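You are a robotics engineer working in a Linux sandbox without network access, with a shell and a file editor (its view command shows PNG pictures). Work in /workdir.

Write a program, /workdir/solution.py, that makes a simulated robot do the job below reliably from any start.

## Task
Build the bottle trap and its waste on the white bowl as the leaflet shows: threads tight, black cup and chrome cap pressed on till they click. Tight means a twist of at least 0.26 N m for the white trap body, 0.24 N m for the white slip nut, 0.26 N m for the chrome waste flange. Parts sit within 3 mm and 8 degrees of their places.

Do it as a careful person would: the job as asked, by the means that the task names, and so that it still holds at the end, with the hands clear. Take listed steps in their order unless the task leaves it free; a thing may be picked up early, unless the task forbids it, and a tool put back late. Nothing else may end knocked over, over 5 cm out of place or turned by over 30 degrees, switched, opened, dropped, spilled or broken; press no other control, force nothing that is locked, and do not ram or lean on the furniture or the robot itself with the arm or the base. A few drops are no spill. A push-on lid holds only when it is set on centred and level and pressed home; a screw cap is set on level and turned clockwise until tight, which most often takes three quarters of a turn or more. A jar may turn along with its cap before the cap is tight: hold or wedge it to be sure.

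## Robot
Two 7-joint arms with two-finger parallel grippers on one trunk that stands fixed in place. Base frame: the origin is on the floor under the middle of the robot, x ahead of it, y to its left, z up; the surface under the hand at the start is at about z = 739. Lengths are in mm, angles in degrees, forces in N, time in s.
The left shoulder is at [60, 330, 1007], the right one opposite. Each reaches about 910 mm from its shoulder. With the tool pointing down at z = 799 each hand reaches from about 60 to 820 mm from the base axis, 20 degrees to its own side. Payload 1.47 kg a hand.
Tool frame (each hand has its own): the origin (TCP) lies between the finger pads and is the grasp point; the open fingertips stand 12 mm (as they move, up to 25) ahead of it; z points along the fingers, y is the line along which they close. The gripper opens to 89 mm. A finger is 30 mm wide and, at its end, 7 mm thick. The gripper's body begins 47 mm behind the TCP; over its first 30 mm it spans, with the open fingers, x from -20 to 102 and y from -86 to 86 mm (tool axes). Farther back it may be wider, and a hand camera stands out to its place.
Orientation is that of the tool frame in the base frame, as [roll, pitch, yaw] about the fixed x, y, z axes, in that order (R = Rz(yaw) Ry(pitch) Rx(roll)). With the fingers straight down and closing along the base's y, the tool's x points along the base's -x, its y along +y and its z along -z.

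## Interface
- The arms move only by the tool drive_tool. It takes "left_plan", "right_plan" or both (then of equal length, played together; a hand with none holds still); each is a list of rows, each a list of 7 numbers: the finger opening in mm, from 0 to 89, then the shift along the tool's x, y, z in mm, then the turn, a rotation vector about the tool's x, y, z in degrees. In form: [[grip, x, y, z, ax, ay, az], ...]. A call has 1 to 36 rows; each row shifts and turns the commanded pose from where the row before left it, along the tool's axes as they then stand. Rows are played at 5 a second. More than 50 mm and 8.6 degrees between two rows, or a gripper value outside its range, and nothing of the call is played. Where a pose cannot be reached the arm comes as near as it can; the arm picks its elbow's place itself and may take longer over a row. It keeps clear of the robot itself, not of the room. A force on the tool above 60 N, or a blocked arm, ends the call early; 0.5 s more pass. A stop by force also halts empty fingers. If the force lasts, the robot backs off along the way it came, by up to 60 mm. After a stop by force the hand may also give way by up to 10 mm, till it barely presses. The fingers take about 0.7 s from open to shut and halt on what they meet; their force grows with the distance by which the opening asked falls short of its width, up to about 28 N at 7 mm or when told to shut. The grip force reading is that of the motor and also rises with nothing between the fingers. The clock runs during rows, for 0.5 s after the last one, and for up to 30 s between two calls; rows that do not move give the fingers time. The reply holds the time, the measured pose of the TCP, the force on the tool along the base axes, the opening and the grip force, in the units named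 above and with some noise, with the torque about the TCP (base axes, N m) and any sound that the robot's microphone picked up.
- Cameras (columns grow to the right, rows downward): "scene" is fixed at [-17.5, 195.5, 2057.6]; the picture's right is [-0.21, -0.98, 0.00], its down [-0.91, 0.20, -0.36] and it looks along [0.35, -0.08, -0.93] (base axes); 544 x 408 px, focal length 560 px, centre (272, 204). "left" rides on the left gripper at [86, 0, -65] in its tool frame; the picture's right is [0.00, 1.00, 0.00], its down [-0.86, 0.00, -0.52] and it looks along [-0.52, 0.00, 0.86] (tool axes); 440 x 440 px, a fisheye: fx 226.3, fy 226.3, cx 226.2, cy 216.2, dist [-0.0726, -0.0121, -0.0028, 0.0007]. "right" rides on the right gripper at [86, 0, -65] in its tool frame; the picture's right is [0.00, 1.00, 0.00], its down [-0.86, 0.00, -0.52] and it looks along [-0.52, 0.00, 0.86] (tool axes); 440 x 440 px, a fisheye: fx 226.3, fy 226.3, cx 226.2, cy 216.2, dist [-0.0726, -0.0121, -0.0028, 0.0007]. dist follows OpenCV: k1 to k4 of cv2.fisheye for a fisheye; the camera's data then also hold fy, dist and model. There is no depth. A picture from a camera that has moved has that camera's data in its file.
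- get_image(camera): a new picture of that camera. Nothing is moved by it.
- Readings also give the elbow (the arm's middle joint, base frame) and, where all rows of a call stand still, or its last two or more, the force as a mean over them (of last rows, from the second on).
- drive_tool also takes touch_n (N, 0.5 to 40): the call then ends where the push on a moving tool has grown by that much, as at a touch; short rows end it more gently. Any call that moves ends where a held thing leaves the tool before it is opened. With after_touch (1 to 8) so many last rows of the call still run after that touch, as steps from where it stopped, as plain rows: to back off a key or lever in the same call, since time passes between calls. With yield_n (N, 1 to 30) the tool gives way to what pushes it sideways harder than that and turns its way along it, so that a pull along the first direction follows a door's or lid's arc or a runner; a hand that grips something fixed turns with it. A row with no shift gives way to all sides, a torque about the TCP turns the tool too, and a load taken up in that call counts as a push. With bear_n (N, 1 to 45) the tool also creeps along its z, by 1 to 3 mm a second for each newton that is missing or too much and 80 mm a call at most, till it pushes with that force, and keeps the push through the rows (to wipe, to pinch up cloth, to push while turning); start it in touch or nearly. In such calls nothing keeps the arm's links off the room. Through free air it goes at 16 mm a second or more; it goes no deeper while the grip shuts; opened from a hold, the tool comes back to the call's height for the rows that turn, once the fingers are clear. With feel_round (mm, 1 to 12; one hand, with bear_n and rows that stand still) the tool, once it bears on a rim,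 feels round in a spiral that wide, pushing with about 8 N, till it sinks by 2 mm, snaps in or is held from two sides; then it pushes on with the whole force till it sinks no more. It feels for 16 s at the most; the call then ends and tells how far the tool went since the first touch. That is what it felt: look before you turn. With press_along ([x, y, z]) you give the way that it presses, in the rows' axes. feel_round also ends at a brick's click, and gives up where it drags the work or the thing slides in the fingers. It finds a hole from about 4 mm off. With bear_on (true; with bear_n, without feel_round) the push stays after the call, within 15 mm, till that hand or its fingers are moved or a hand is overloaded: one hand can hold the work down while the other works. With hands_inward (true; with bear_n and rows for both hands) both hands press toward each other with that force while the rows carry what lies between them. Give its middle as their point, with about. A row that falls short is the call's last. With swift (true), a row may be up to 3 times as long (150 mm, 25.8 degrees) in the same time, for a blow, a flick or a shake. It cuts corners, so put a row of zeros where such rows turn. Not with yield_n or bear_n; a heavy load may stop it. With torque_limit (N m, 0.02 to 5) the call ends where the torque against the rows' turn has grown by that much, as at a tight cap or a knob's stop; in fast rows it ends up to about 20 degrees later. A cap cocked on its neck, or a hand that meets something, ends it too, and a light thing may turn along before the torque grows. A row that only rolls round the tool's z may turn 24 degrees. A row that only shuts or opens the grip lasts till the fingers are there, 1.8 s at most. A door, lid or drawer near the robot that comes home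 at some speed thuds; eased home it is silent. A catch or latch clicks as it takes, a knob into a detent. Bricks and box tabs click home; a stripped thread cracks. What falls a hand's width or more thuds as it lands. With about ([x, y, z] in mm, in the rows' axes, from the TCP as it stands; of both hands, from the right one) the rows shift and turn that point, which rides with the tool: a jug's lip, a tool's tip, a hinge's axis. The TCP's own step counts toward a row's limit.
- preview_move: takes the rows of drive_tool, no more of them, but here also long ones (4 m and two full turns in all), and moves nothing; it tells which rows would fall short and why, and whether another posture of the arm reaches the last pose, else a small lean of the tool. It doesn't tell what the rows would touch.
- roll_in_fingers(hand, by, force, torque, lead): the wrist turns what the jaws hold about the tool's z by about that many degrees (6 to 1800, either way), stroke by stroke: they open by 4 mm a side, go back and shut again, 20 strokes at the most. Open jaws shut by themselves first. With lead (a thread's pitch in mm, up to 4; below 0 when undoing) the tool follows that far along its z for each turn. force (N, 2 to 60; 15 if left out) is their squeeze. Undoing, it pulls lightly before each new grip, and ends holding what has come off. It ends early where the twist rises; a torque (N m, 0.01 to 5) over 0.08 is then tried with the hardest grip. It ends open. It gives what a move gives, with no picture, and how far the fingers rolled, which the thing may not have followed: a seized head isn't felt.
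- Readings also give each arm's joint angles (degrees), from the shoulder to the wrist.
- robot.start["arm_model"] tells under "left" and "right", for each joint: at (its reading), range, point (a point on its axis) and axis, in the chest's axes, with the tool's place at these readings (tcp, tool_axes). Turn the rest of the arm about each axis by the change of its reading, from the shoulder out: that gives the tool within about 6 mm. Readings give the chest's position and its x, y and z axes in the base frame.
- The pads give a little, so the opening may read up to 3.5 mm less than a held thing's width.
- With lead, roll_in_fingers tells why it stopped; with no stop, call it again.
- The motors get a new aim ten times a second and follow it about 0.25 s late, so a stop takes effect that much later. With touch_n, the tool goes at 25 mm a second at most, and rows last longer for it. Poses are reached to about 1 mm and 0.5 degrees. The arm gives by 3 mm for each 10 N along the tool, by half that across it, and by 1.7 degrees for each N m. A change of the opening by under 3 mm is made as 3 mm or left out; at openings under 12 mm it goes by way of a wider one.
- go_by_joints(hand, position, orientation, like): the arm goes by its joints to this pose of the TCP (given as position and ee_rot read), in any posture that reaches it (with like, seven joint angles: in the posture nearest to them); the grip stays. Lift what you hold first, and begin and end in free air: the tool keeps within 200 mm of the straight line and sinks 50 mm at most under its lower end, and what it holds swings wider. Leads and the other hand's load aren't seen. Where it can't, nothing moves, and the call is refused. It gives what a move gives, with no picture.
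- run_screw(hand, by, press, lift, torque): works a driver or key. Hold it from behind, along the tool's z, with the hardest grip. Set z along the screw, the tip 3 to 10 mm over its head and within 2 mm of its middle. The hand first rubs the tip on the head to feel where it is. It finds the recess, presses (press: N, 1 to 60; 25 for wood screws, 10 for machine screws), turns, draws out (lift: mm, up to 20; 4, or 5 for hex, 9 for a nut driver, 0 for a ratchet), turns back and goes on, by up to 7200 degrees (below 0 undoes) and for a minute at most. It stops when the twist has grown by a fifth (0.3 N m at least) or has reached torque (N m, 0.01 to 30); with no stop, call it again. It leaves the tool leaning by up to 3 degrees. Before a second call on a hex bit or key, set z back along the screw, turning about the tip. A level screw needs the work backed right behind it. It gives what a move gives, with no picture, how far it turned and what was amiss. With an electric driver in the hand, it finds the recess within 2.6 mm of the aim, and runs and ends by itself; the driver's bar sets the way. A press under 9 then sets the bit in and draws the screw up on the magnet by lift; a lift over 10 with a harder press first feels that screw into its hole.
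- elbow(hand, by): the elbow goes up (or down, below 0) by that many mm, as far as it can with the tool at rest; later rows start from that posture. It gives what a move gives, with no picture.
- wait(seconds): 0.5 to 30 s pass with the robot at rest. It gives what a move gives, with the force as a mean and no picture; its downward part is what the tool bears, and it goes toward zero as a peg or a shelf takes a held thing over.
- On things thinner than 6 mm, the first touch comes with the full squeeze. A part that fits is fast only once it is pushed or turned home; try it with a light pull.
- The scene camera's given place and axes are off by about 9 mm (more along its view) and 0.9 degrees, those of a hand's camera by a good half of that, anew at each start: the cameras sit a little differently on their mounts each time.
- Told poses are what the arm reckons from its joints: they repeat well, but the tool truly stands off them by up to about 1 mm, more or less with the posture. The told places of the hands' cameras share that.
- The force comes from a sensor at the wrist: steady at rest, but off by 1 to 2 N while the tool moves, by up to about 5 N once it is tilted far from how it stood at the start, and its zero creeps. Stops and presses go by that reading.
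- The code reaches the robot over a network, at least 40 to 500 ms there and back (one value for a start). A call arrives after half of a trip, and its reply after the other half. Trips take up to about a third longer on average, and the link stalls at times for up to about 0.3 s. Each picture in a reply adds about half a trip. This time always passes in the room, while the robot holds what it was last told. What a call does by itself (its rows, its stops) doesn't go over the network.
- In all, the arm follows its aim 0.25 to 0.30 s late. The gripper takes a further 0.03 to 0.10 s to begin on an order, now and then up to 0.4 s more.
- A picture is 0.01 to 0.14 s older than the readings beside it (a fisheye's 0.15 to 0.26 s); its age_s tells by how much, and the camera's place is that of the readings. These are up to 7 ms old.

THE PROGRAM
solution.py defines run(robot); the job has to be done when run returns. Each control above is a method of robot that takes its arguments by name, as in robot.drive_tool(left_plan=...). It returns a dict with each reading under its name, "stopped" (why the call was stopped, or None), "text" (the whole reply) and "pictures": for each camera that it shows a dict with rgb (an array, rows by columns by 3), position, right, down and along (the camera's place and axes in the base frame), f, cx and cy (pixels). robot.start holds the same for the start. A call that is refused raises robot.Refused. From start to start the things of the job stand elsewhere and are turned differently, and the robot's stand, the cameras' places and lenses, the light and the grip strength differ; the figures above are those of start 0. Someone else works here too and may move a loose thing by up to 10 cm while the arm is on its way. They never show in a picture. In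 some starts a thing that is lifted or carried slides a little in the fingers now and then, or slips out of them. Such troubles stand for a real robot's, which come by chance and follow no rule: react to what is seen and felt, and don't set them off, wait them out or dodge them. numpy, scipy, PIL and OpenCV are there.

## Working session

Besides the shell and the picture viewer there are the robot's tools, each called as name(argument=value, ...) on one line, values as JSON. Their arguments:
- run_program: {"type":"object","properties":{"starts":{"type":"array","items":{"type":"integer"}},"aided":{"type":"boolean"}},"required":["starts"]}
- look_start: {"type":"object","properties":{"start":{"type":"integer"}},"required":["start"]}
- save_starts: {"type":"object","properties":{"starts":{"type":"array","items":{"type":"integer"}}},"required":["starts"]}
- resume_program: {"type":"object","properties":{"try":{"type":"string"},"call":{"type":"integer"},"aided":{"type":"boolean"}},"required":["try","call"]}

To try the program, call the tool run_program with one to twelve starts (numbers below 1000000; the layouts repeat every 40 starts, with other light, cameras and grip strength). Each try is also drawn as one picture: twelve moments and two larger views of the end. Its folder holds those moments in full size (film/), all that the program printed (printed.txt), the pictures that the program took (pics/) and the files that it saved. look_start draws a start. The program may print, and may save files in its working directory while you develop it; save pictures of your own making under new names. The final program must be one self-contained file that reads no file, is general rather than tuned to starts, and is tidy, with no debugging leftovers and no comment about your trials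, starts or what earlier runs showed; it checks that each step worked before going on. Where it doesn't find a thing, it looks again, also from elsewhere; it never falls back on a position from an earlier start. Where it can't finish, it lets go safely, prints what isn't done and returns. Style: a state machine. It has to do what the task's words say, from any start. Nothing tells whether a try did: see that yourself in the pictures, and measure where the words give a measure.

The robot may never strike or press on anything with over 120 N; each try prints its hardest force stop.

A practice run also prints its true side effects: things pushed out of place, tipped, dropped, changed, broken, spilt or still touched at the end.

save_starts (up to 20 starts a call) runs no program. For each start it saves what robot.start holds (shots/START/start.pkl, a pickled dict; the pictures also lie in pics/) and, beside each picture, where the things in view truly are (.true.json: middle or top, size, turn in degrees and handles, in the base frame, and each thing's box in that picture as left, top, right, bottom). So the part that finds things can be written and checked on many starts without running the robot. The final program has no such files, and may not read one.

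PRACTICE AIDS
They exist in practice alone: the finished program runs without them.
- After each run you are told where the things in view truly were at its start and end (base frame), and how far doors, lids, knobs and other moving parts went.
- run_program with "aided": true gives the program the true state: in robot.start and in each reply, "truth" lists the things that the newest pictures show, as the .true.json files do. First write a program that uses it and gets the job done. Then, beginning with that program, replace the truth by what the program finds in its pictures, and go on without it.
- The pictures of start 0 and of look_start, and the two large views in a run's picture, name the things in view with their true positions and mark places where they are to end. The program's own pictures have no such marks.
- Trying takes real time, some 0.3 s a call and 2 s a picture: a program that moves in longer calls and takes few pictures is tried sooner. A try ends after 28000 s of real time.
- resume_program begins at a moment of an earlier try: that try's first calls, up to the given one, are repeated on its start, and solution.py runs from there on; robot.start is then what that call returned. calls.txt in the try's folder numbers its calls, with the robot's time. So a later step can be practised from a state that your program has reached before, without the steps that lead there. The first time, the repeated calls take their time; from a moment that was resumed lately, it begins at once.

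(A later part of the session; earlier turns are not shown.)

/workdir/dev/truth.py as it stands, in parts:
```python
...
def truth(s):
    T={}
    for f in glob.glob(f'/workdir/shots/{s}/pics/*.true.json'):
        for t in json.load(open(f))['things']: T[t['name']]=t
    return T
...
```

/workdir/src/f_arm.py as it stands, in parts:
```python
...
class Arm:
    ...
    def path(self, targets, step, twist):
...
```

```bash
cd /workdir && cat dev/x0.py dev/e15.py dev/mk.sh dev/lg.sh dev/lg2.sh dev/truth.py dev/t3.py dev/t4.py dev/mont.py
```

```text
import pickle,os,time
STD=('time_s','left_','right_','chest','left joints','right joints')
class Rec:
    def __init__(s,robot,start):
        s.r=robot; s.Refused=robot.Refused; s.start=dict(robot.start); s.T={}; s.verbose=False
        if 'arm_model' not in s.start: s.start['arm_model']=pickle.load(open(f'/workdir/shots/{start%40}/start.pkl','rb'))['arm_model']
        for t in robot.start.get('truth') or []: s.T[t['name']]=t
    def __getattr__(s,k):
        def f(**kw):
            r=getattr(s.r,k)(**kw)
            for t in r.get('truth') or []: s.T[t['name']]=t
            ex=[l[:110] for l in r['text'].split('\n') if not l.startswith(STD) and l!='taken' and 'stops so far' not in l]
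            if ex: print('  #',s.r._n,k,ex)
            return r
        return f
def rep(a,tag=''):
    print(a.link.robot.r._n-1,tag,a.read('position'),'yaw %.1f'%heading(a.tool[:3,0]),'F',a.read('contact_force'),'T',a.read('wrist_torque'),'gap',a.gap,a.read('finger_force'))
def ori(a,p,yaw,lean=0): return turn(Z*(heading(np.asarray(p)-a.kinematics.shoulder)+180+yaw))@DOWN@turn(Y*lean)
def jump(a,P):
    q=a.kinematics.solve(P); assert q is not None
    a.swing_to(P,q)
def park(a):
    p=[330,420 if a.name=='left' else -420,1080]; jump(a,pose(p,ori(a,p,0)))
SH={n:mk(n) for n in SEC}; hold=Shape(Lathe(HOLDER))
def calib(a,c):
    top=c+Z*56; vs=[]
    jump(a,pose(top+Z*130,ori(a,top,-90)))
    for yaw,dz,tx,ty in ((-90,60,0,0),(-45,110,15,0),(0,60,0,20),(40,90,-15,-10),(90,60,0,0)):
        R=ori(a,top,yaw)@turn(X*tx)@turn(Y*ty); a.move(pose(top-R[:,2]*dz,R),rest=2); vs.append(a.look())
    mt=lambda x:pose(x[:3],turn(x[3:6]))
    x,sc=fit_edges([(v,SH['white trap bowl']) for v in vs],lambda x:[inverse(v.told@mt(x))@pose(c+x[6:]) for v in vs],[4,4,7,.6,.6,.6,5,5,5],14,[(hold,pose(c))])
    print('calib',a.name,x,sc); a.mount=mt(x); a.base=c+x[6:]
    a.move(shifted(a.aim,Z*80))
def locate(a,n,yaw=0):
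    T=a.link.robot.T; sh=SH[n]
    c=np.array(T[n]['centre']); jump(a,pose([c[0],c[1],a.base[2]+170],ori(a,c,yaw-50))); a.play([a.aim]); vs=[a.look()]
    t=T[n]; c=np.array(t['centre'])
    a.move(pose([c[0],c[1],max(t['foot_top_z'][1]+40,a.base[2]+65)],ori(a,c,yaw)),rest=2); vs.append(a.look())
    if 'body' in n:
        cands=[]
        for sd in (1,-1):
            R=turn(Z*t['yaw'])@turn(Y*10)@turn(X*95*sd)
            cands.append(fit_pose(sh,vs,pose(c-R@[14,0,42],R),[3,3,3,5,5,5],8))
        P,sc=max(cands,key=lambda c:c[1])
    else: P,sc=fit_pose(sh,vs,pose([c[0],c[1],a.base[2]]),[2,2,.3,.01,.01,.01],4)
    print('locate',n,P[:3,3],round(sc,2)); return P
def pick(a,n,zc,width,grip,yaw=0):
    P=locate(a,n,yaw)
    G=pose(P[:3,3]+Z*(zc+fingertip(width)),a.aim[:3,:3])
    a.set_grip(width+14); a.move(G,step=20,rest=1); a.set_grip(grip); rep(a,'grasp')
    a.H=inverse(a.tool)@P
    a.move(shifted(G,Z*130),step=30)
def inhand(a,n,v=None):
    v=v or a.look()
    P,sc=fit_pose(SH[n],[v],a.tool@a.H,[2,.5,1,.3,2,.3],4,axes=a.tool[:3,:3])
    H=inverse(a.tool)@P; print('inhand',n,a.H[:3,3],'->',H[:3,3],turn_vector(H@inverse(a.H)),round(sc,2)); return H
def above(a,z,yaw=0,lift=30):
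    R=ori(a,a.base,yaw); S=pose(a.base+Z*z-R@a.H[:3,3],R)
    p=a.aim[:3,3]; a.move(pose([p[0],p[1],max(p[2],S[2,3]+lift)],a.aim[:3,:3]),shifted(S,Z*max(lift,p[2]-S[2,3])),shifted(S,Z*4),rest=2)
    return S
def probe(a,dz,n,fmax,tag=''):
    for i in range(n):
        a.move(shifted(a.aim,-Z*dz)); rep(a,tag+' z=%.1f'%((a.tool@a.H)[2,3]-a.base[2]))
        if a.read('contact_force')[2]>fmax: break
def dump(arms,name,**kw): pickle.dump(({h:{k:v for k,v in vars(a).items() if k not in('link','kinematics')} for h,a in arms.items()},kw),open(f'/workdir/dev/{name}.pkl','wb')); print('DUMP',name,arms['left'].link.robot.r._n-1)
def setup(robot,start,name=None):
    rec=Rec(robot,start); link=Link(rec); arms={h:Arm(link,h) for h in HANDS}; kw={}
    if name:
        st,kw=pickle.load(open(f'/workdir/dev/{name}.pkl','rb'))
        for h in HANDS: vars(arms[h]).update(st[h])
    return rec,arms,arms['left'],arms['right'],kw
def tru(rec,*ns):
    for n in ns: t=rec.T[n]; print('   true',n,t['centre'],t['yaw'],t['tilt'],t['foot_top_z'])
def wallpick(a,n,w,ri,zc,extra,yaw=0,side=1):
    P=locate(a,n,yaw); Rr=a.aim[:3,:3]
    face=np.sqrt(ri**2-14.7**2); mid=(face+w/2)/2; op=w/2-face+extra
    G=pose(P[:3,3]+Z*(zc+fingertip(14))+Rr[:,1]*mid*side,Rr)
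    a.set_grip(op); a.move(shifted(G,Z*10),rest=1); a.move(G,step=1.5,touch_n=2); rep(a); a.set_grip(0); rep(a,'grasp'); a.H=inverse(a.tool)@P
    a.move(shifted(G,Z*130),step=30); return op
def screw(a,n,deg=20,f=5,tq=.4):
    t0=a.read('wrist_torque')[2]
    for i in range(n):
        dz=np.clip((a.read('contact_force')[2]-f)*.3,-1,1)
        a.play([shifted(a.aim@pose(rotation=turn(Z*deg*k/2)),Z*dz) for k in (1,2)],torque_limit=tq); rep(a,'turn %d'%(deg*(i+1)))
        if a.read('wrist_torque')[2]-t0>tq*.8: break
import re,sys,traceback
START=int((re.search(r'start(\d+)',os.getcwd()) or [0,4])[1])
def quiet():
    sys.stdout=open('log.txt','w',buffering=1)
def pickbody(L,hd=10,n='white trap body'):
    P=locate(L,n)
    a=P[:3,2]; y=unit(np.cross(a,Z)); up=np.cross(y,a)
    z=-up*np.cos(np.radians(40))-a*np.sin(np.radians(40)); x=np.cross(y,z)
    if x[2]<0: x,y=-x,-y
    Rg=np.column_stack([x,y,z]); G=pose(apply(P,Z*81)-z*(fingertip(41)-10),Rg)
    L.move(shifted(L.aim,Z*100)); L.set_grip(62)
    jump(L,shifted(G,Z*150)); L.move(shifted(G,-z*40)); L.move(G,step=10); L.set_grip(0); rep(L,'grasp'); L.H=inverse(L.tool)@P
    L.move(shifted(G,Z*200),step=30,rest=1)
    for yaw in range(0,360,15):
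        S=pose(L.base+Z*60,turn(Z*yaw))@inverse(L.H); q=L.kinematics.solve(shifted(S,Z*80))
        if q is not None and abs(wrap(heading(S[:3,2])-hd))<8: S0=S
    jump(L,shifted(S0,Z*80)); L.move(shifted(S0,Z*10),rest=2); L.H=inhand(L,n)
    W=L.aim@L.H; W=pose(L.base+Z*62,swing(W[:3,2],Z)@W[:3,:3]); L.move(W@inverse(L.H),rest=1)
def zrep(a,tag=''): rep(a,tag+' z=%.1f'%((a.tool@a.H)[2,3]-a.base[2]))

def observe(a,z=170):
    sg=1 if a.name=='left' else -1
    zt=unit([.5,-sg,-.25]); y=unit(np.cross(zt,Z)); Rr=np.column_stack([np.cross(y,zt),y,zt])
    jump(a,pose(a.base+Z*z-zt*190,Rr))
def tighten(a,n,width,f0=8,tq=.1,strokes=4,forces=(20,30,40)):
    """hand open round the part, at the stroke's start"""
    rec=a.link.robot
    for k in range(strokes):
        G=a.aim; a.set_grip(0); a.move(a.loaded(G,f0),step=3); rep(a,'stroke'); y0=heading(a.tool[:3,0])
        r=a.play([a.loaded(turned(G,turn(-Z*8*i),G[:3,3]),f0+i*.06) for i in range(1,37)],torque_limit=tq); rep(a,'turned %.0f'%((y0-heading(a.tool[:3,0]))%360))
        a.look(); tru(rec,n,'white trap bowl')
        E=pose([*G[:2,3],a.tool[2,3]],turn(Z*(heading(a.tool[:3,0])-heading(G[:3,0])))@G[:3,:3])
        a.move(E,step=3); a.set_grip(width+12)
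        ang=(heading(G[:3,0])-heading(E[:3,0])+20)%360-20; m=int(abs(ang)/23)+1
        a.play([E@pose(rotation=turn(-Z*ang*(i+1)/m)) for i in range(m)]+[E@pose(rotation=turn(-Z*ang))])
        if r['stopped']: break
    G=a.aim; a.set_grip(0)
    for f in forces:
        a.move(a.loaded(G,f),step=3); rep(a,'press %d'%f)
        for i in range(5):
            G=turned(G,turn(-Z*6),G[:3,3]); a.move(a.loaded(G,f),twist=3.1); rep(a)
            if a.read('wrist_torque')[2]>.36: break
        a.look(); tru(rec,n,'white trap bowl')
        if a.read('wrist_torque')[2]>.36: break
    a.move(G,step=4); rep(a,'unloaded'); a.set_grip(width+12)
def ring(a,n,w,g):
    P=locate(a,n)
    G=pose(P[:3,3]+Z*26,a.aim[:3,:3]); a.set_grip(w+12); a.move(G,step=20,rest=1); a.set_grip(g); a.play([a.aim]); rep(a,'grasp'); a.H=inverse(a.tool)@P
    a.move(shifted(G,Z*130),step=30)
def ease(a,w,d=2.0):
    rows=[[float(g),0,0,0,0,0,0] for g in np.arange(a.gap+d,w+8,d)]; a.grip=rows[-1][0]
    a.link.call('drive_tool',**{a.name+'_plan':rows})
def push(a,forces,tag=''):
    G=pose([*a.aim[:2,3],a.tool[2,3]],a.aim[:3,:3])
    for f in forces:
        a.move(a.loaded(G,f),step=3); zrep(a,tag+' push %d'%f); G[2,3]=a.tool[2,3]
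    a.move(G,step=5); zrep(a)
def seat(a,n,z,depth,xy=None,fit=True,yaw=0):
    S=above(a,z,yaw)
    if fit: a.H=inhand(a,n)
    W=a.aim@a.H; p=a.base+Z*(z+3)
    if xy is not None: p[:2]=xy
    W=pose(p,swing(W[:3,2],Z)@W[:3,:3]); a.move(W@inverse(a.H),rest=1)
    if depth: a.move(shifted(a.aim,-Z*depth),step=2,touch_n=4); zrep(a,'seat')
def seetop(a,n,z,spread=(1.5,1.5,3,1.5,1.5,.01)):
    sh=SH[n]; top=a.base+Z*(z+sh.height); vs=[]
    a.grip=89
    for yaw in (-45,45):
        a.move(pose(top+Z*45,ori(a,top,yaw)),rest=2); vs.append(a.look())
    P,sc=fit_pose(sh,vs,pose(a.base+Z*z),spread,6); print('seetop',n,P[:3,3]-a.base,apply(P,Z*sh.height)-a.base,round(sc,2)); return P

def inside(a,n,g,depth=1.5):
    P=locate(a,n); G=pose(P[:3,3]+Z*(25+depth),a.aim[:3,:3]); a.grip=0; a.move(shifted(G,Z*12),step=20,rest=3); a.move(G,step=2,touch_n=2); rep(a,'in tip=%.1f'%(a.tool[2,3]-24.3-P[2,3])); a.set_grip(g); rep(a,'spread'); a.H=inverse(a.tool)@P
    return G
def yawof(a): return heading(a.tool[:3,0])
def level(a,G): return pose([*G[:2,3],a.tool[2,3]],turn(Z*(yawof(a)-heading(G[:3,0])))@G[:3,:3])
def roll(a,ang):
    E=a.aim; m=int(abs(ang)/23)+1; a.play([E@pose(rotation=turn(-Z*ang*(i+1)/m)) for i in range(m)]+[E@pose(rotation=turn(-Z*ang))])
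def runon(a,n,width,f0,tq,strokes=6,rows=36):
    rec=a.link.robot
    for k in range(strokes):
        G=a.aim; a.set_grip(0); a.move(a.loaded(G,f0),step=4); y0=yawof(a)
        r=a.play([a.loaded(turned(G,turn(-Z*8*i),G[:3,3]),f0+i*.06) for i in range(1,rows+1)],torque_limit=tq); rep(a,'turned %.0f'%((y0-yawof(a))%360))
        a.look(); tru(rec,n,'white trap bowl')
        a.move(level(a,G),step=5); a.set_grip(width+12)
        ang=(heading(G[:3,0])-yawof(a)+20)%360-20
        if r['stopped']: return ang
        roll(a,ang)
    return 0
def nip(a,n,f,tq=.36,cnt=10):
    rec=a.link.robot; G=a.aim; a.set_grip(0); a.move(a.loaded(G,f),step=4); rep(a,'press %d'%f)
    for i in range(cnt):
        G=turned(G,turn(-Z*6),G[:3,3]); a.move(a.loaded(G,f),twist=3.1); rep(a)
        if a.read('wrist_torque')[2]>tq: break
    a.look(); tru(rec,*{n,'white trap bowl','white trap body'})
    a.move(level(a,G),step=5); rep(a,'unloaded')
def tips(a,z,gap,forces,xy=None):
    p=a.base+Z*(z+4+fingertip(gap))
    if xy is not None: p[:2]=xy
    a.move(pose(p+Z*6,a.aim[:3,:3])); a.set_grip(gap); a.H=pose(Z*fingertip(gap)); a.move(pose(p-Z*20,a.aim[:3,:3]),step=2,touch_n=3); zrep(a,'tips'); push(a,forces); z=(a.tool@a.H)[2,3]-a.base[2]; a.move(shifted(a.aim,Z*30),rest=1); return z
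def holdoutlet(a,B):
    d=B[:3,0]*[1,1,0]; z=unit(-unit(d)-Z); y=unit(np.cross(Z,z)); Rr=np.column_stack([np.cross(y,z),y,z]); G=pose(apply(B,[42,0,33])-z*24,Rr)
    a.set_grip(55); jump(a,shifted(G,-z*70)); print(a.read('joint angles')); a.move(G,step=15,rest=1); rep(a,'at outlet'); a.set_grip(0); rep(a,'hold')
def letgo(a): a.set_grip(55); a.move(shifted(a.aim,-a.aim[:3,2]*80))
def lower(a,d,tag='',step=2,t=3):
    r=a.move(shifted(a.aim,-Z*d),step=step,touch_n=t); zrep(a,tag); return r
def survey(robot):
    quiet(); rec,arms,L,R,_=setup(robot,4); data=[]
    def shot(a,kind):
        data.append((kind,a.name,rec.get_image(camera=a.name)['pictures'][a.name],a.tool,a.gap))
    park(L); park(R)
    for a,s in ((L,1),(R,-1)):
        Rr=turn(Z*180)@DOWN@turn(Y*31); jump(a,pose([430,310*s,1050],Rr)); a.set_grip(0); shot(a,'high')
        a.move(pose([430,110*s,1050],Rr),rest=2); shot(a,'high'); park(a)
    c=np.array(rec.T['white trap bowl']['centre'])-Z*28; Rb=turn(Z*rec.T['trap parts board']['yaw']); o=c-Rb@[0,45,0]; top=c+Z*56
    for a,s in ((L,-1),(R,1)):
        jump(a,pose(top+Z*160,ori(a,top,-90,10))); a.grip=89
        for yaw,dz,tx,ty in ((-90,85,0,10),(-45,130,15,10),(0,85,0,25),(40,110,-15,0),(90,85,0,10)):
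            Rr=ori(a,top,yaw)@turn(X*tx)@turn(Y*ty); a.move(pose(top-Rr[:,2]*dz,Rr),rest=2); shot(a,'cal')
        a.grip=0; a.move(shifted(a.aim,Z*25))
        for x,y in ((60,-110),(60,30),(200,30),(200,-110),(340,-110),(340,30)):
            p=o+Rb@[x*s,y,160]; a.move(pose(p,ori(a,p,0,31)),rest=2); shot(a,'low')
        park(a)
    pickle.dump((data,rec.T),open('data.pkl','wb'))
def curve(a,n,m,f,tq,cnt=30,d=3):
    rec=a.link.robot; G=a.aim; a.set_grip(0); a.move(a.loaded(G,f),step=4,rest=2); rep(a,'CURVE '+n); t0=a.read('wrist_torque')[2]; out=[]
    for i in range(cnt):
        G=turned(G,turn(-Z*d),G[:3,3]); a.move(a.loaded(G,f)); t=a.read('wrist_torque')[2]-t0
        if i%2==0 or t>tq: a.look(); out.append('%.2f(%d,%d)'%(t,(rec.T[n]['yaw']-rec.T[m]['yaw'])%360,rec.T[m]['yaw']))
        else: out.append('%.2f'%t)
        if t>tq: break
    print('CURVE',' '.join(out)); rep(a,'CURVE end'); a.move(level(a,G),step=5)
def run(robot):
    if START%40!=4: return survey(robot)
    quiet(); rec,arms,L,R,_=setup(robot,4); v=START//40%2
    c=np.array(rec.T['white trap bowl']['centre'])-Z*28
    park(L); calib(R,c); park(R); calib(L,c)
    n='green bowl seal'; G=inside(L,n,19); L.move(shifted(G,Z*130),step=30); seat(L,n,56,10,fit=False); push(L,(20,)); L.set_grip(0)
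    tips(L,64,38,(30,45)); L.move(shifted(L.aim,Z*80)); L.grip=89
    n='white trap body'; pickbody(L,10)
    lower(L,16,step=1)
    L.set_grip(62); L.move(shifted(L.aim,-L.aim[:3,2]*40),rest=1)
    L.move(shifted(L.aim,Z*60)); top=L.base+Z*136
    jump(L,pose(top+Z*90,ori(L,top,-150))); L.move(pose(top+Z*5,L.aim[:3,:3]),step=20,rest=1); L.look(); tru(rec,n,'white trap bowl')
    ang=(rec.T['white trap bowl']['yaw']+37-rec.T[n]['yaw'])%360; print('PRETURN',ang); ang=min(ang,300); L.set_grip(0); roll(L,ang); L.set_grip(54); roll(L,300-ang); L.look(); tru(rec,n,'white trap bowl'); L.move(shifted(L.aim,-Z*1.5))
    runon(L,n,41.5,22,.12,strokes=3); runon(L,n,41.5,22,.12,strokes=1,rows=23)
    L.move(shifted(L.aim,Z*10)); yb=rec.T[n]['yaw']; h0=heading(ori(L,top,0)[:,0])
    want=min((wrap(yb+s-18-h0) for s in (0,180)),key=lambda w:abs(w-40)); L.grip=66; roll(L,want-wrap(yawof(L)-h0)); L.H=pose(Z*22.5)
    L.move(pose(L.base+Z*(44.5+21+22.5),L.aim[:3,:3]),step=5,touch_n=4); zrep(L,'CURVE deep'); L.set_grip(0); L.move(shifted(L.aim,-Z*3))
    curve(L,n,'white trap bowl',52,.42); L.set_grip(66); L.move(shifted(L.aim,Z*50)); L.look()
    ang=wrap(90-rec.T[n]['yaw']); roll(L,-ang/2-wrap(yawof(L)-h0)); L.set_grip(0); roll(L,ang); L.set_grip(62)
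    L.move(shifted(L.aim,Z*60)); L.look(); tru(rec,n,'white trap bowl'); zb=44.3; park(L)
    n='grey inlet pipe'; pick(R,n,75,32,0); R.move(shifted(R.aim,Z*30)); seat(R,n,zb+84,70); push(R,(10,)); zp=(R.tool@R.H)[2,3]-R.base[2]
    R.set_grip(46); R.move(shifted(R.aim,Z*35)); zp=tips(R,zp+97,16,(20,30,40,50,50))-95; P=seetop(R,n,zp); tru(rec,n); R.move(shifted(R.aim,Z*20-Y*150)); observe(R)
    xy=apply(P,Z*95)[:2]; print('=====')
    n='blue cone washer'; P=locate(L,n); lean=(45,30)[v]; Rr=L.aim[:3,:3]@turn(Y*lean); G=pose(P[:3,3]+Z*5-Rr@[-12,0,22],Rr)
    L.grip=0; L.move(shifted(G,Z*40)); L.move(shifted(G,Z*15),step=15,rest=2); L.move(G,step=4,rest=1); L.H=inverse(L.tool)@P; L.set_grip(20); L.move(shifted(G,Z*230),step=30)
    Rr=ori(L,L.base,0,lean); S=pose(np.r_[xy,L.base[2]+zp+95]-Rr@L.H[:3,3],Rr); jump(L,shifted(S,Z*50)); L.move(shifted(S,Z*3),step=15,rest=1); inhand(L,n); R.look(); tru(rec,n); lower(L,8,'washer',step=1); R.look(); tru(rec,n)
    L.set_grip(0); R.look(); tru(rec,n); L.move(shifted(L.aim,Z*40)); L.grip=34; L.H=pose(Z*fingertip(34)); L.move(pose([*xy,L.base[2]+zp+95+35],ori(L,L.base,0)),rest=1); lower(L,80,'slide',step=5); push(L,(12,)); R.look(); tru(rec,n)
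    L.grip=44; L.move(shifted(L.aim,Z*100)); R.move(shifted(R.aim,Z*100-Y*60)); park(L); park(R)
    n='white slip nut'; pick(R,n,8,49.2,0); seat(R,n,zp+95,0,xy); lower(R,26,'over')
    if (R.tool@R.H)[2,3]-R.base[2]>zp+95-20:
        r=R.play([R.aim]*3,bear_n=6,feel_round=3); zrep(R,'felt')
    lower(R,60,'down',step=4); R.look(); tru(rec,n,'blue cone washer','white trap body')
    t=rec.T['white trap body']; Rb=turn(Z*t['yaw']); B=pose(L.base+Z*zb,Rb)
    R.set_grip(62); roll(R,140); holdoutlet(L,B)
    runon(R,n,49.2,6,.12,strokes=3); runon(R,n,49.2,6,.12,strokes=1,rows=22); curve(R,n,'white trap body',4,.42); R.set_grip(62); R.move(shifted(R.aim,Z*110)); letgo(L); park(L)
    top=R.base+Z*280; jump(R,pose(top,ori(R,top,0))); P=seetop(R,'grey inlet pipe',zp); xy=apply(P,Z*95)[:2]; R.move(shifted(R.aim,Z*40-Y*150))
    n='black waste cup'; pick(R,n,30,51.7,0); seat(R,n,zp+95,25,xy); z=(R.tool@R.H)[2,3]-R.base[2]
    R.set_grip(64); R.move(shifted(R.aim,Z*35)); zc=tips(R,z+48,38,(30,50))-46; P=seetop(R,n,zc,(1.5,1.5,1,.01,.01,.01)); tru(rec,n); xy=apply(P,Z*46)[:2]; R.move(shifted(R.aim,Z*20-Y*150)); zc=175
    n='yellow basin gasket'; G=inside(R,n,19,3); R.move(shifted(G,Z*130),step=30); seat(R,n,zc+46,12,xy,fit=False); push(R,(15,)); R.set_grip(0)
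    tips(R,zc+56,42,(20,)); R.move(shifted(R.aim,Z*20-Y*150)); R.grip=89
    n='chrome waste flange'; pick(R,n,(25,23.5)[v],57.6,0); seat(R,n,zc+53,35,xy); R.look(); tru(rec,n,'yellow basin gasket','black waste cup')
    R.set_grip(70); roll(R,140); dump(arms,f's_flange0_{START}',xy=xy)
    z=turn(Z*-85)@turn(Y*12)@X; y=unit(np.cross(Z,z)); Rr=np.column_stack([np.cross(y,z),y,z]); G=pose(L.base+Z*195-z*13,Rr)
    L.set_grip(70); jump(L,shifted(G,-z*90)); print(L.read('joint angles')); L.move(G,step=15,rest=1); rep(L,'at cup'); L.set_grip(0); rep(L,'hold')
    m='black waste cup'; tru(rec,n,m); runon(R,n,57.6,6,.12,strokes=3); runon(R,n,57.6,6,.12,strokes=1,rows=22); tru(rec,n,m); curve(R,n,m,4,.42,40); rep(L,'holder'); R.set_grip(70); R.move(shifted(R.aim,Z*60)); L.set_grip(70); L.move(shifted(L.aim,-z*80)); R.look(); tru(rec,n,m,'yellow basin gasket')
cd /workdir; cat src/[a-d]_*.py src/f_arm.py dev/shapes0.py dev/x0.py dev/$1 > solution.py
# compact log view: lg.sh file
sed -E -e 's/white trap //; s/true /t:/; s/ +/ /g; s/\.0([],  ])/\1/g; s/\[ /[/g' -e 's/ drive_tool \[.stopped in row/ stop/; s/ \((left|right) hand\)//; s/the force on the tool changed by as much as was asked.*/touch/' "$1" | grep -v -E "^(calib|locate|DUMP)" | cut -c1-${2:-140}
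# lg2.sh file from-pattern to-pattern
sed -n "/$2/,/${3:-ENDEND}/p" "$1" > /tmp/l.txt; sh /workdir/dev/lg.sh /tmp/l.txt 160 | sed -E 's/\[5[23][0-9.]+ -[0-9.]+ /[/; s/\[53[0-9], -1[0-9], /[/; s/T \[[-0-9.]+ [-0-9.]+ ([-0-9.]+) ?\]/T \1/; s/; the commanded pose.*//; s/ yaw / y/; s/ gap / g/' | grep -v "t:bowl"
import json,glob,pickle,numpy as np
def truth(s):
    T={}
    for f in glob.glob(f'/workdir/shots/{s}/pics/*.true.json'):
        for t in json.load(open(f))['things']: T[t['name']]=t
    return T
def start(s): return pickle.load(open(f'/workdir/shots/{s}/start.pkl','rb'))
import sys; sys.path.insert(0,'/workdir')
from solution import *
ims=[]
for s in (42,47,55,58,73):
    data,T=pickle.load(open(f'/workdir/runs/019_start{s}/data.pkl','rb'))
    c=np.array(T['white trap bowl']['centre'])-Z*28; M={}
    mt=lambda x:pose(x[:3],turn(x[3:6]))
    for h in HANDS:
        vs=[View(p,t,g) for k,a,p,t,g in data if a==h and k=='cal']; t0=time.time()
        x,sc=fit_edges([(v,SH['white trap bowl']) for v in vs],lambda x:[inverse(v.told@mt(x))@pose(c+x[6:]) for v in vs],[4,4,7,.6,.6,.6,5,5,5],14,[(hold,pose(c))]); M[h]=mt(x); print(s,h,x,round(sc,2),round(time.time()-t0,1))
    vs=[View(p,t,g,M[a]) for k,a,p,t,g in data if k=='low']
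    Rb=turn(Z*T['trap parts board']['yaw']); o=c-Rb@[0,45,0]
    gx,gy=np.meshgrid(np.arange(-450,450,1.2),np.arange(220,-220,-1.2)); P=o+np.stack([gx,gy,0*gx+9],-1)@Rb.T
    best=np.full(gx.shape,1e9); im=np.zeros(gx.shape+(3,))
    for v in vs:
        d=norm(P-v.camera[:3,3])+1e4*~v.sees(P); m=d<best; best[m]=d[m]; im[m]=v.sample(v.project(P))[m]
    for q in ((-118,105),(265,-10)): cv2.circle(im,(int((q[0]+450)/1.2),int((220-q[1])/1.2)),14,(255,0,0),1)
    ims.append(im.astype(np.uint8))
hv=[p['rgb'] for k,a,p,t,g in data if k=='high']
ims.append(cv2.resize(np.hstack([hv[1],hv[3]]),ims[0].shape[1::-1]))
save(ims,2)
import sys; sys.path.insert(0,'/workdir')
from solution import *
res={}; ims=[]
def colours(sh,P,vs):
    out=[]
    for v in vs:
        eye=apply(inverse(P),v.camera[:3,3]); pts=sh.skin[::2]; pts=pts[~sh.blocks(pts,unit(eye-pts),1.5)]
        w=apply(P,pts); w=w[v.sees(w)]
        if len(w): out.append(v.sample(v.project(w))/v.white)
    return np.concatenate(out)
for s in (42,47,55,58,73):
    data,T=pickle.load(open(f'/workdir/runs/019_start{s}/data.pkl','rb'))
    c=np.array(T['white trap bowl']['centre'])-Z*28; M={}; W={}
    mt=lambda x:pose(x[:3],turn(x[3:6]))
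    for h in HANDS:
        vs=[View(p,t,g) for k,a,p,t,g in data if a==h and k=='cal']
        x,sc=fit_edges([(v,SH['white trap bowl']) for v in vs],lambda x:[inverse(v.told@mt(x))@pose(c+x[6:]) for v in vs],[4,4,7,.6,.6,.6,5,5,.3],14,[(hold,pose(c))]); M[h]=mt(x)
        vs=[View(p,t,g,M[h]) for k,a,p,t,g in data if a==h and k=='cal']
        for v in vs: v.white=1
        C=colours(SH['white trap bowl'],pose(c),vs); b=C.sum(1); W[h]=np.median(C[b>np.median(b)],0)
    print(s,W)
    vs=[]
    for k,a,p,t,g in data:
        if k=='low': v=View(p,t,g,M[a]); v.white=W[a]; vs.append(v)
    for n in SEC:
        if 'body' in n: continue
        p=np.array(T[n]['centre']); near=sorted(vs,key=lambda v:norm(v.camera[:3,3]-p))[:4]
        P,sc=fit_pose(SH[n],near,pose(p-SH[n].middle),[2,2,2,8,8,.01],4)
        C=np.log(colours(SH[n],P,near)+.03); f=np.column_stack([C[:,0]-C[:,1],C[:,2]-C[:,1],C.max(1)])
        res.setdefault(n,[]).append('%s %.2f'%(np.median(f,0).round(1),sc))
        if 'pipe' in n:
            for v in sorted(vs,key=lambda v:abs(norm((v.camera[:3,3]-p)[:2])-130))[:2]: ims.append(overlay(v,[(hold,shifted(P,Z*40))],3,45))
    q=c+[-20,120,0]; v=min(vs,key=lambda v:norm(v.camera[:3,3]-q)); C=np.log(v.sample(v.project(q[None]))[0]/v.white+.03); res.setdefault('board',[]).append(str(np.array([C[0]-C[1],C[2]-C[1],C.max()]).round(1)))
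for n,r in res.items(): print(n.split()[-1],' | '.join(r))
save(ims,5)
import sys,numpy as np
from PIL import Image, ImageDraw
# mont.py out cols scale rot files...
out,cols,sc,rot=sys.argv[1],int(sys.argv[2]),float(sys.argv[3]),int(sys.argv[4]); fs=sys.argv[5:]
crop=None
if fs[0].startswith('crop='): crop=[int(x) for x in fs[0][5:].split(',')]; fs=fs[1:]
ims=[]
for f in fs:
    im=Image.open(f).convert('RGB')
    if crop: im=im.crop(crop)
    im=im.rotate(rot).resize((int(im.width*sc),int(im.height*sc)),Image.BICUBIC)
    ImageDraw.Draw(im).text((2,2),f.replace('runs/','').replace('pics/','')[-32:],fill=(255,255,0)); ims.append(im)
w=max(i.width for i in ims);h=max(i.height for i in ims)
M=Image.new('RGB',(w*cols,h*((len(ims)+cols-1)//cols)))
for k,i in enumerate(ims): M.paste(i,(k%cols*w,k//cols*h))
M.save(out)
```

```bash
cd /workdir && cat dev/e14.py; ls runs | tail -12; ls runs/019_start42 runs/019_start42/pics | head -60; cat shots/0/pics/*scene*.true.json | head -80
```

```text
def wtest(robot):
    quiet(); rec,arms,L,R,_=setup(robot,4); v=START//40%3
    c=np.array(rec.T['white trap bowl']['centre'])-Z*28
    park(R); calib(L,c); n='blue cone washer'; home=np.array([420,170,L.base[2]])
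    def st(tag):
        L.look(); t=rec.T[n]; print(tag,'g',L.gap,'Fz',L.read('contact_force')[2],(np.array(t['centre'])-apply(L.tool@L.H,Z*4.5)).round(1),'t%d'%t['tilt'],end=' | '); return t
    vs=[('horn',6),('corner',19),('corner',21),('wall',0)]; vs=vs[v:3]+vs[:v]+vs[3:]
    for kind,g in vs:
      for k in range(4):
        P=locate(L,n); R0=L.aim[:3,:3]; p=P[:3,3]; print(kind,g,end=': ')
        if kind=='horn':
            def at(lean,dx,dz):
                Rr=R0@turn(Y*lean); return pose(p+R0[:,0]*dx+Z*(dz+3)-Rr@[-12,0,24.3-3],Rr)
            L.grip=0; L.move(at(25,-7,20),rest=2); L.move(at(25,-7,3.5),at(22,-12.5,3.5),at(10,-13,3.5),at(0,-13,3.5),step=3,twist=4,rest=1); L.H=inverse(L.tool)@shifted(P,-R0[:,0]); st('in'); L.set_grip(g); rel=0
        else:
            Rr=R0@turn(Y*45); off=R0[:,1]*17.5*(kind=='wall'); G=pose(p+off+Z*(2+3)-Rr@[-12,0,25-3],Rr)
            L.grip=18 if kind=='wall' else 0; rel=L.grip; L.move(shifted(G,Z*40)); L.move(shifted(G,Z*15),step=15,rest=2); L.move(G,step=4,rest=1); L.H=inverse(L.tool)@P; L.set_grip(g)
        G=L.aim; L.move(shifted(G,Z*40),step=15); d=(home-p)*[1,1,0]; L.move(shifted(G,Z*100+d-X*50),shifted(G,Z*3+d),step=30,rest=1); st('held'); L.set_grip(rel); L.move(shifted(L.aim,Z*25),rest=1); t=st('up'); print()
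        L.move(shifted(L.aim,Z*60)); L.set_grip(89)
        if t['tilt']>8 or t['centre'][2]>L.base[2]+10:
            L.look(); t=rec.T[n]
            if t['tilt']>8 or t['centre'][2]>L.base[2]+10: return

def lower(a,d,tag='',step=2,t=3):
    r=a.move(shifted(a.aim,-Z*d),step=step,touch_n=t); zrep(a,tag); return r
def first(rec,arms,L,R,v):
    c=np.array(rec.T['white trap bowl']['centre'])-Z*28
    park(L); calib(R,c); park(R); calib(L,c)
    n='green bowl seal'; G=inside(L,n,19); L.move(shifted(G,Z*130),step=30); seat(L,n,56,10,fit=False); push(L,(10,20)); L.set_grip(0)
    tips(L,64,38,(20,30,40,45)); L.move(shifted(L.aim,Z*80)); L.grip=89
    n='white trap body'; pickbody(L,10)
    lower(L,16,step=1)
    L.set_grip(62); L.move(shifted(L.aim,-L.aim[:3,2]*40),rest=1)
    L.move(shifted(L.aim,Z*60)); top=L.base+Z*136
    jump(L,pose(top+Z*90,ori(L,top,150))); L.move(pose(top+Z*3.5,L.aim[:3,:3]),step=20,rest=1)
    ang=runon(L,n,41.5,22,.12); roll(L,ang); nip(L,n,48)
    ang=(rec.T[n]['yaw']-90)%360
    if ang>200: L.set_grip(54); roll(L,-200); L.set_grip(0); ang-=360
    L.move(*[L.aim@pose(rotation=turn(Z*ang*k/2)) for k in (1,2)]); L.set_grip(62)
    L.move(shifted(L.aim,Z*60)); jump(L,pose(top+Z*60,ori(L,top,0))); L.look(); tru(rec,n,'white trap bowl'); zb=rec.T[n]['centre'][2]-42-L.base[2]; park(L)
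    n='grey inlet pipe'; pick(R,n,75,32,0); R.move(shifted(R.aim,Z*30)); seat(R,n,zb+84,70); push(R,(8,12)); zp=(R.tool@R.H)[2,3]-R.base[2]
    R.set_grip(46); R.move(shifted(R.aim,Z*35)); zp=tips(R,zp+97,16,(10,15,20,25,30,35,40,45,50))-95; P=seetop(R,n,zp); tru(rec,n); R.move(shifted(R.aim,Z*20-Y*150)); observe(R)
    dump(arms,f's_pipe_{START}',P=P,zb=zb,zp=zp); print('=====')
    return P,zb,zp
def run(robot):
    if START<130: return wtest(robot)
    quiet(); rec,arms,L,R,_=setup(robot,4); v=START//40%3
    P,zb,zp=first(rec,arms,L,R,v); xy=apply(P,Z*95)[:2]
    n='blue cone washer'; ring(L,n,42,28); seat(L,n,zp+95-2,0,xy,False); ease(L,42); R.look(); tru(rec,n)
    L.move(shifted(L.aim,Z*40),rest=1); L.look(); tru(rec,n,'grey inlet pipe'); R.move(shifted(R.aim,Z*100-Y*60)); park(L); park(R)
    n='white slip nut'; pick(R,n,8,49.2,0); seat(R,n,zp+95,0,xy); lower(R,26,'over')
    if (R.tool@R.H)[2,3]-R.base[2]>zp+95-20:
        r=R.play([R.aim]*3,bear_n=6,feel_round=3); zrep(R,'felt')
    lower(R,60,'down',step=4); R.look(); tru(rec,n,'blue cone washer','white trap body'); dump(arms,f's_nut0_{START}',P=P,zb=zb,zp=zp)
    t=rec.T['white trap body']; Rb=turn(Z*t['yaw']); B=pose(L.base+Z*zb,Rb)
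    R.set_grip(62); roll(R,140); holdoutlet(L,B)
    ang=runon(R,n,49.2,6,.12); roll(R,ang); nip(R,n,4,.33); R.set_grip(62); R.move(shifted(R.aim,Z*110)); letgo(L); park(L); R.look(); tru(rec,n,'blue cone washer','grey inlet pipe')
    dump(arms,f's_nut_{START}',P=P,zb=zb,zp=zp)
    top=R.base+Z*280; jump(R,pose(top,ori(R,top,0))); P=seetop(R,'grey inlet pipe',zp); xy=apply(P,Z*95)[:2]; R.move(shifted(R.aim,Z*40-Y*150)); observe(L,220)
    n='black waste cup'; pick(R,n,30,51.7,0); seat(R,n,zp+95,25,xy); L.look(); tru(rec,n); push(R,(8,12)); z=(R.tool@R.H)[2,3]-R.base[2]
    R.set_grip(64); R.move(shifted(R.aim,Z*35)); zc=tips(R,z+48,38,(10,15,20,25,30,35,40,45,50))-46; L.look(); P=seetop(R,n,zc); tru(rec,n); xy=apply(P,Z*46)[:2]; R.move(shifted(R.aim,Z*20-Y*150))
    dump(arms,f's_cup_{START}',P=P,zb=zb,zp=zp,zc=zc)
    n='yellow basin gasket'; G=inside(R,n,19,3); R.move(shifted(G,Z*130),step=30); seat(R,n,zc+46,12,xy,fit=False); L.look(); tru(rec,n); push(R,(10,20)); R.set_grip(0); L.look(); tru(rec,n)
    tips(R,zc+58,42,(10,20,30,40)); L.look(); tru(rec,n); R.move(shifted(R.aim,Z*20-Y*150)); R.grip=89
    dump(arms,f's_gasket_{START}',P=P,zb=zb,zp=zp,zc=zc)
    n='chrome waste flange'; pick(R,n,22,57.6,0); seat(R,n,zc+53,35,xy); L.look(); tru(rec,n)
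    L.move(shifted(L.aim,Z*100+Y*60)); R.set_grip(70); roll(R,140); holdoutlet(L,B)
    ang=runon(R,n,57.6,6,.12); tru(rec,'black waste cup'); roll(R,ang); nip(R,n,4,.35); R.set_grip(70); R.move(shifted(R.aim,Z*60)); letgo(L); park(L); R.look(); tru(rec,n,'black waste cup','yellow basin gasket')
    dump(arms,f's_flange_{START}',P=P,zb=zb,zp=zp,zc=zc)
    zf=rec.T[n]['centre'][2]-16-R.base[2]; top=R.base+Z*330; jump(R,pose(top,ori(R,top,0))); P=seetop(R,n,zf); xy=apply(P,Z*32)[:2]; R.move(shifted(R.aim,Z*20-Y*150)); observe(L,240)
    n='teal hair catcher'; pick(R,n,32,8,0); seat(R,n,zf+32,40,xy); L.look(); tru(rec,n); push(R,(6,)); R.set_grip(20); R.move(shifted(R.aim,Z*50)); L.look(); tru(rec,n); zk=rec.T[n]['centre'][2]-22-R.base[2]; P=seetop(R,n,zk); R.move(shifted(R.aim,Z*20-Y*150))
    dump(arms,f's_catcher_{START}',P=P,zb=zb,zp=zp,zc=zc,zk=zk)
    n='chrome waste cap'; pick(R,n,8,51.7,0); seat(R,n,zk+44,16,xy); L.look(); tru(rec,n); push(R,(6,10)); z=(R.tool@R.H)[2,3]-R.base[2]
    R.set_grip(64); R.move(shifted(R.aim,Z*35)); L.look(); tru(rec,n); tips(R,z+21,0,(10,15,20,25,30,35,40,45)); L.look(); tru(rec,*SEC); R.move(shifted(R.aim,Z*30-Y*150))
019_start164
019_start244
019_start284
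019_start42
019_start44
019_start46
019_start47
019_start55
019_start58
019_start64
019_start73
019_start75
runs/019_start42:
calls.txt
data.pkl
film
film.png
log.txt
pics
printed.txt
solution.py

runs/019_start42/pics:
000_left.json
000_left.png
000_right.json
000_right.png
000_scene.json
000_scene.png
006_left.json
006_left.png
009_left.json
009_left.png
014_right.json
014_right.png
016_right.json
016_right.png
021_left.json
021_left.png
023_left.json
023_left.png
026_left.json
026_left.png
028_left.json
028_left.png
031_left.json
031_left.png
035_left.json
035_left.png
037_left.json
037_left.png
039_left.json
039_left.png
042_left.json
042_left.png
044_left.json
044_left.png
046_left.json
046_left.png
051_right.json
051_right.png
054_right.json
054_right.png
056_right.json
056_right.png
059_right.json
059_right.png
061_right.json
061_right.png
065_right.json
065_right.png
067_right.json
{"time_s": 0.0, "things": [{"name": "green bowl seal", "centre": [332.0, 131.0, 749.0], "size": [52.0, 52.0, 9.0], "yaw": 86.0, "tilt": 16, "foot_top_z": [737.0, 762.0], "box": [248, 244, 269, 266]}, {"name": "grey inlet pipe", "centre": [509.0, 232.0, 795.0], "size": [32.0, 32.0, 95.0], "yaw": 62.0, "tilt": 0, "foot_top_z": [748.0, 843.0], "box": [197, 189, 210, 203]}, {"name": "blue cone washer", "centre": [361.0, 342.0, 752.0], "size": [42.0, 42.0, 9.0], "yaw": 65.0, "tilt": 0, "foot_top_z": [748.0, 757.0], "box": [161, 253, 179, 271]}, {"name": "yellow basin gasket", "centre": [536.0, -248.0, 744.0], "size": [58.0, 58.0, 11.0], "yaw": -176.0, "tilt": 0, "foot_top_z": [739.0, 750.0], "box": [373, 141, 396, 161]}, {"name": "teal hair catcher", "centre": [516.0, -26.0, 770.0], "size": [34.0, 34.0, 44.0], "yaw": 24.0, "tilt": 0, "foot_top_z": [748.0, 792.0], "box": [297, 165, 311, 180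]}, {"name": "white trap body", "centre": [442.0, 362.0, 772.0], "size": [87.0, 59.0, 84.0], "yaw": 174.0, "tilt": 95, "foot_top_z": [732.0, 812.0], "box": [135, 210, 175, 249]}, {"name": "white slip nut", "centre": [581.0, -93.0, 758.0], "size": [50.0, 50.0, 20.0], "yaw": 29.0, "tilt": 0, "foot_top_z": [748.0, 768.0], "box": [313, 135, 333, 155]}, {"name": "black waste cup", "centre": [457.0, 126.0, 771.0], "size": [52.0, 52.0, 46.0], "yaw": -26.0, "tilt": 0, "foot_top_z": [748.0, 794.0], "box": [238, 191, 260, 215]}, {"name": "chrome waste flange", "centre": [413.0, -41.0, 764.0], "size": [58.0, 58.0, 32.0], "yaw": 24.0, "tilt": 0, "foot_top_z": [748.0, 780.0], "box": [309, 195, 332, 218]}, {"name": "chrome waste cap", "centre": [416.0, -202.0, 757.0], "size": [52.0, 52.0, 19.0], "yaw": 111.0, "tilt": 0, "foot_top_z": [748.0, 766.0], "box": [372, 184, 393, 204]}, {"name": "white trap bowl", "centre": [539.0, 106.0, 776.0], "size": [54.0, 54.0, 56.0], "yaw": -86.0, "tilt": 0, "foot_top_z": [748.0, 804.0], "box": [239, 158, 261, 184]}, {"name": "trap parts board", "centre": [494.0, 103.0, 751.0], "size": [640.0, 300.0, 25.0], "yaw": -86.0, "tilt": 0, "foot_top_z": [739.0, 764.0], "box": [121, 110, 396, 285]}]}
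```

View /workdir/start0/pics/000_scene.png

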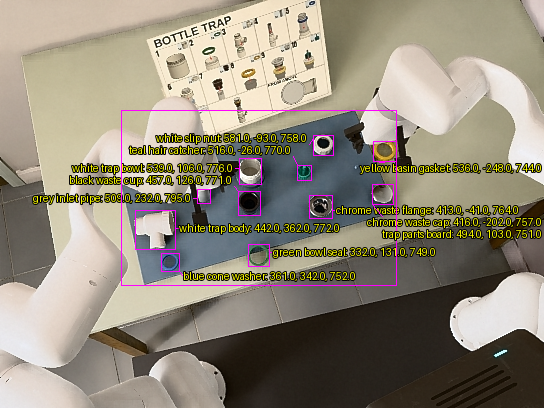

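View /workdir/dev/leaf0.png

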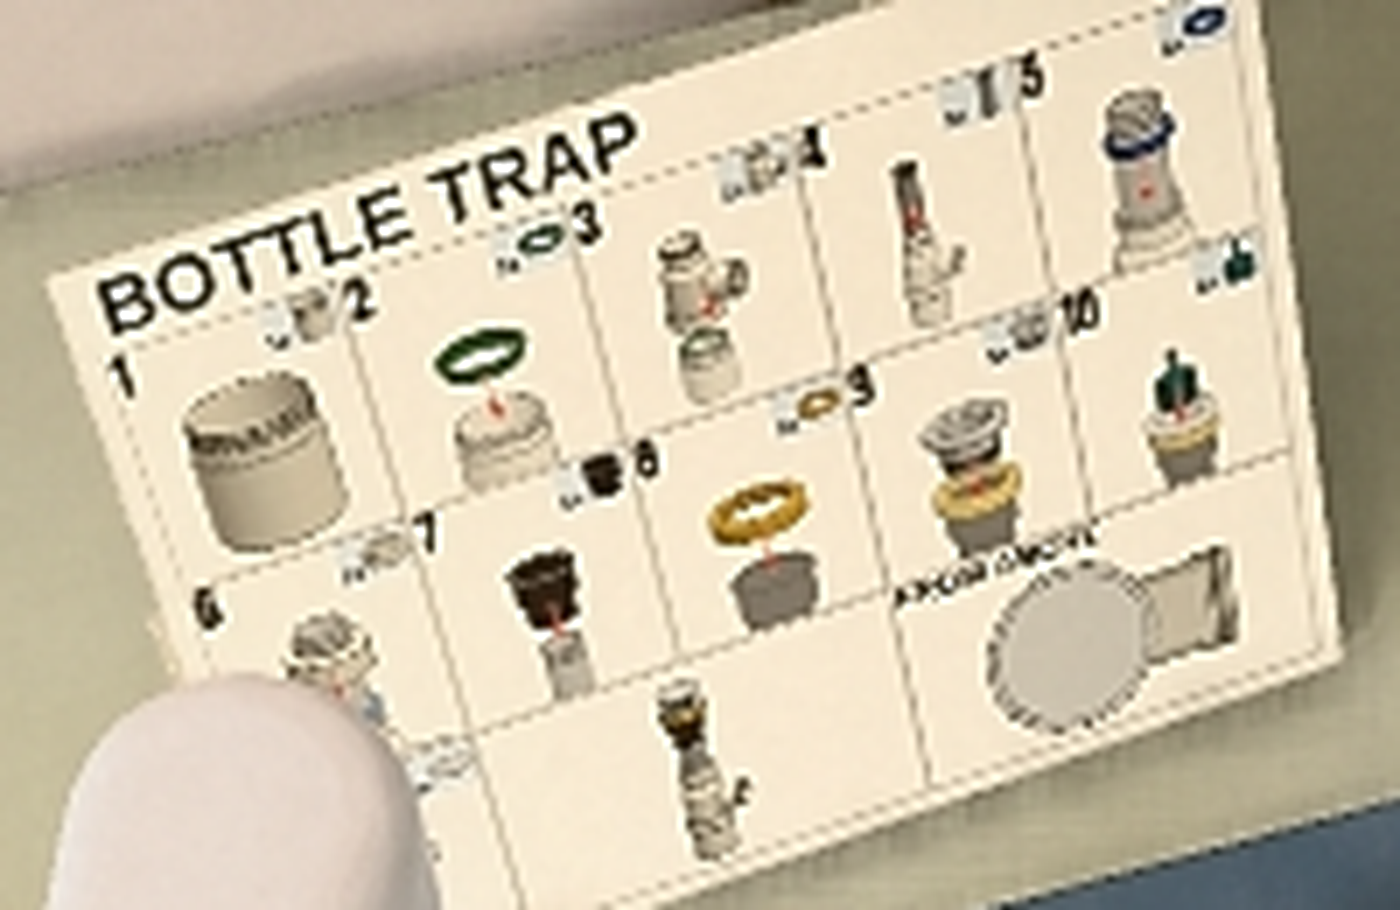

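```bash
cd /workdir && python3 dev/mont.py dev/v.png 4 0.8 0 runs/019_start42/pics/{006_left,009_left,014_right,016_right,021_left,023_left,026_left,028_left,035_left,037_left,039_left,042_left}.png; python3 - <<'E'
import sys; sys.path.insert(0,'/workdir/dev')
from truth import *
for s in range(40):
    T=truth(s)
    b=T['white trap bowl']; print(s, b['centre'], T['trap parts board']['yaw'], ' '.join('%s:%d'%(n.split()[-1],t['tilt']) for n,t in T.items() if t['tilt']>3), len(T))
E
```

```text
0 [539.0, 106.0, 776.0] -86.0 seal:16 body:95 12
1 [536.0, 88.0, 774.0] -89.0 body:95 13
2 [602.0, 0.0, 787.0] -86.0 body:95 cup:180 13
3 [670.0, 65.0, 780.0] -83.0 seal:17 body:105 12
4 [532.0, -13.0, 779.0] -89.0 body:95 12
5 [499.0, 111.0, 777.0] -84.0 body:91 13
6 [640.0, 28.0, 779.0] -96.0 seal:19 body:95 nut:16 12
7 [468.0, 1.0, 776.0] -92.0 body:120 13
8 [496.0, 106.0, 781.0] -88.0 body:95 12
9 [451.0, -87.0, 784.0] -91.0 body:95 13
10 [523.0, 57.0, 776.0] -95.0 seal:20 body:95 13
11 [630.0, -53.0, 775.0] -97.0 body:95 nut:14 12
12 [532.0, -26.0, 776.0] -96.0 body:95 nut:15 13
13 [512.0, -36.0, 782.0] -88.0 seal:16 gasket:17 body:93 12
14 [611.0, -11.0, 782.0] -89.0 body:95 12
15 [543.0, 74.0, 768.0] -85.0 washer:22 body:95 13
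16 [545.0, 5.0, 776.0] -91.0 body:94 nut:20 12
17 [500.0, -45.0, 779.0] -91.0 seal:16 body:95 12
18 [519.0, 31.0, 786.0] -95.0 seal:16 body:95 12
19 [535.0, 31.0, 782.0] -85.0 seal:17 body:95 12
20 [555.0, 53.0, 786.0] -95.0 body:95 12
21 [446.0, 72.0, 784.0] -91.0 body:95 13
22 [494.0, -77.0, 786.0] -85.0 gasket:16 body:95 13
23 [523.0, 3.0, 777.0] -88.0 body:95 13
24 [658.0, -22.0, 786.0] -85.0 body:104 nut:15 12
25 [507.0, 9.0, 777.0] -83.0 body:85 13
26 [608.0, -48.0, 767.0] -89.0 seal:18 body:93 13
27 [518.0, 30.0, 771.0] -88.0 body:111 13
28 [673.0, -34.0, 773.0] -96.0 body:95 12
29 [476.0, 75.0, 769.0] -86.0 body:109 13
30 [563.0, -39.0, 773.0] -96.0 body:95 13
31 [660.0, -37.0, 779.0] -84.0 body:85 12
32 [448.0, -19.0, 769.0] -91.0 body:91 nut:15 12
33 [471.0, -116.0, 776.0] -94.0 body:111 13
34 [575.0, -78.0, 787.0] -87.0 body:95 nut:18 13
35 [685.0, 30.0, 773.0] -86.0 body:95 12
36 [578.0, -1.0, 777.0] -85.0 body:108 12
37 [556.0, -42.0, 777.0] -94.0 body:99 nut:17 13
38 [493.0, 50.0, 771.0] -92.0 body:95 12
39 [540.0, 58.0, 779.0] -91.0 body:95 12
```

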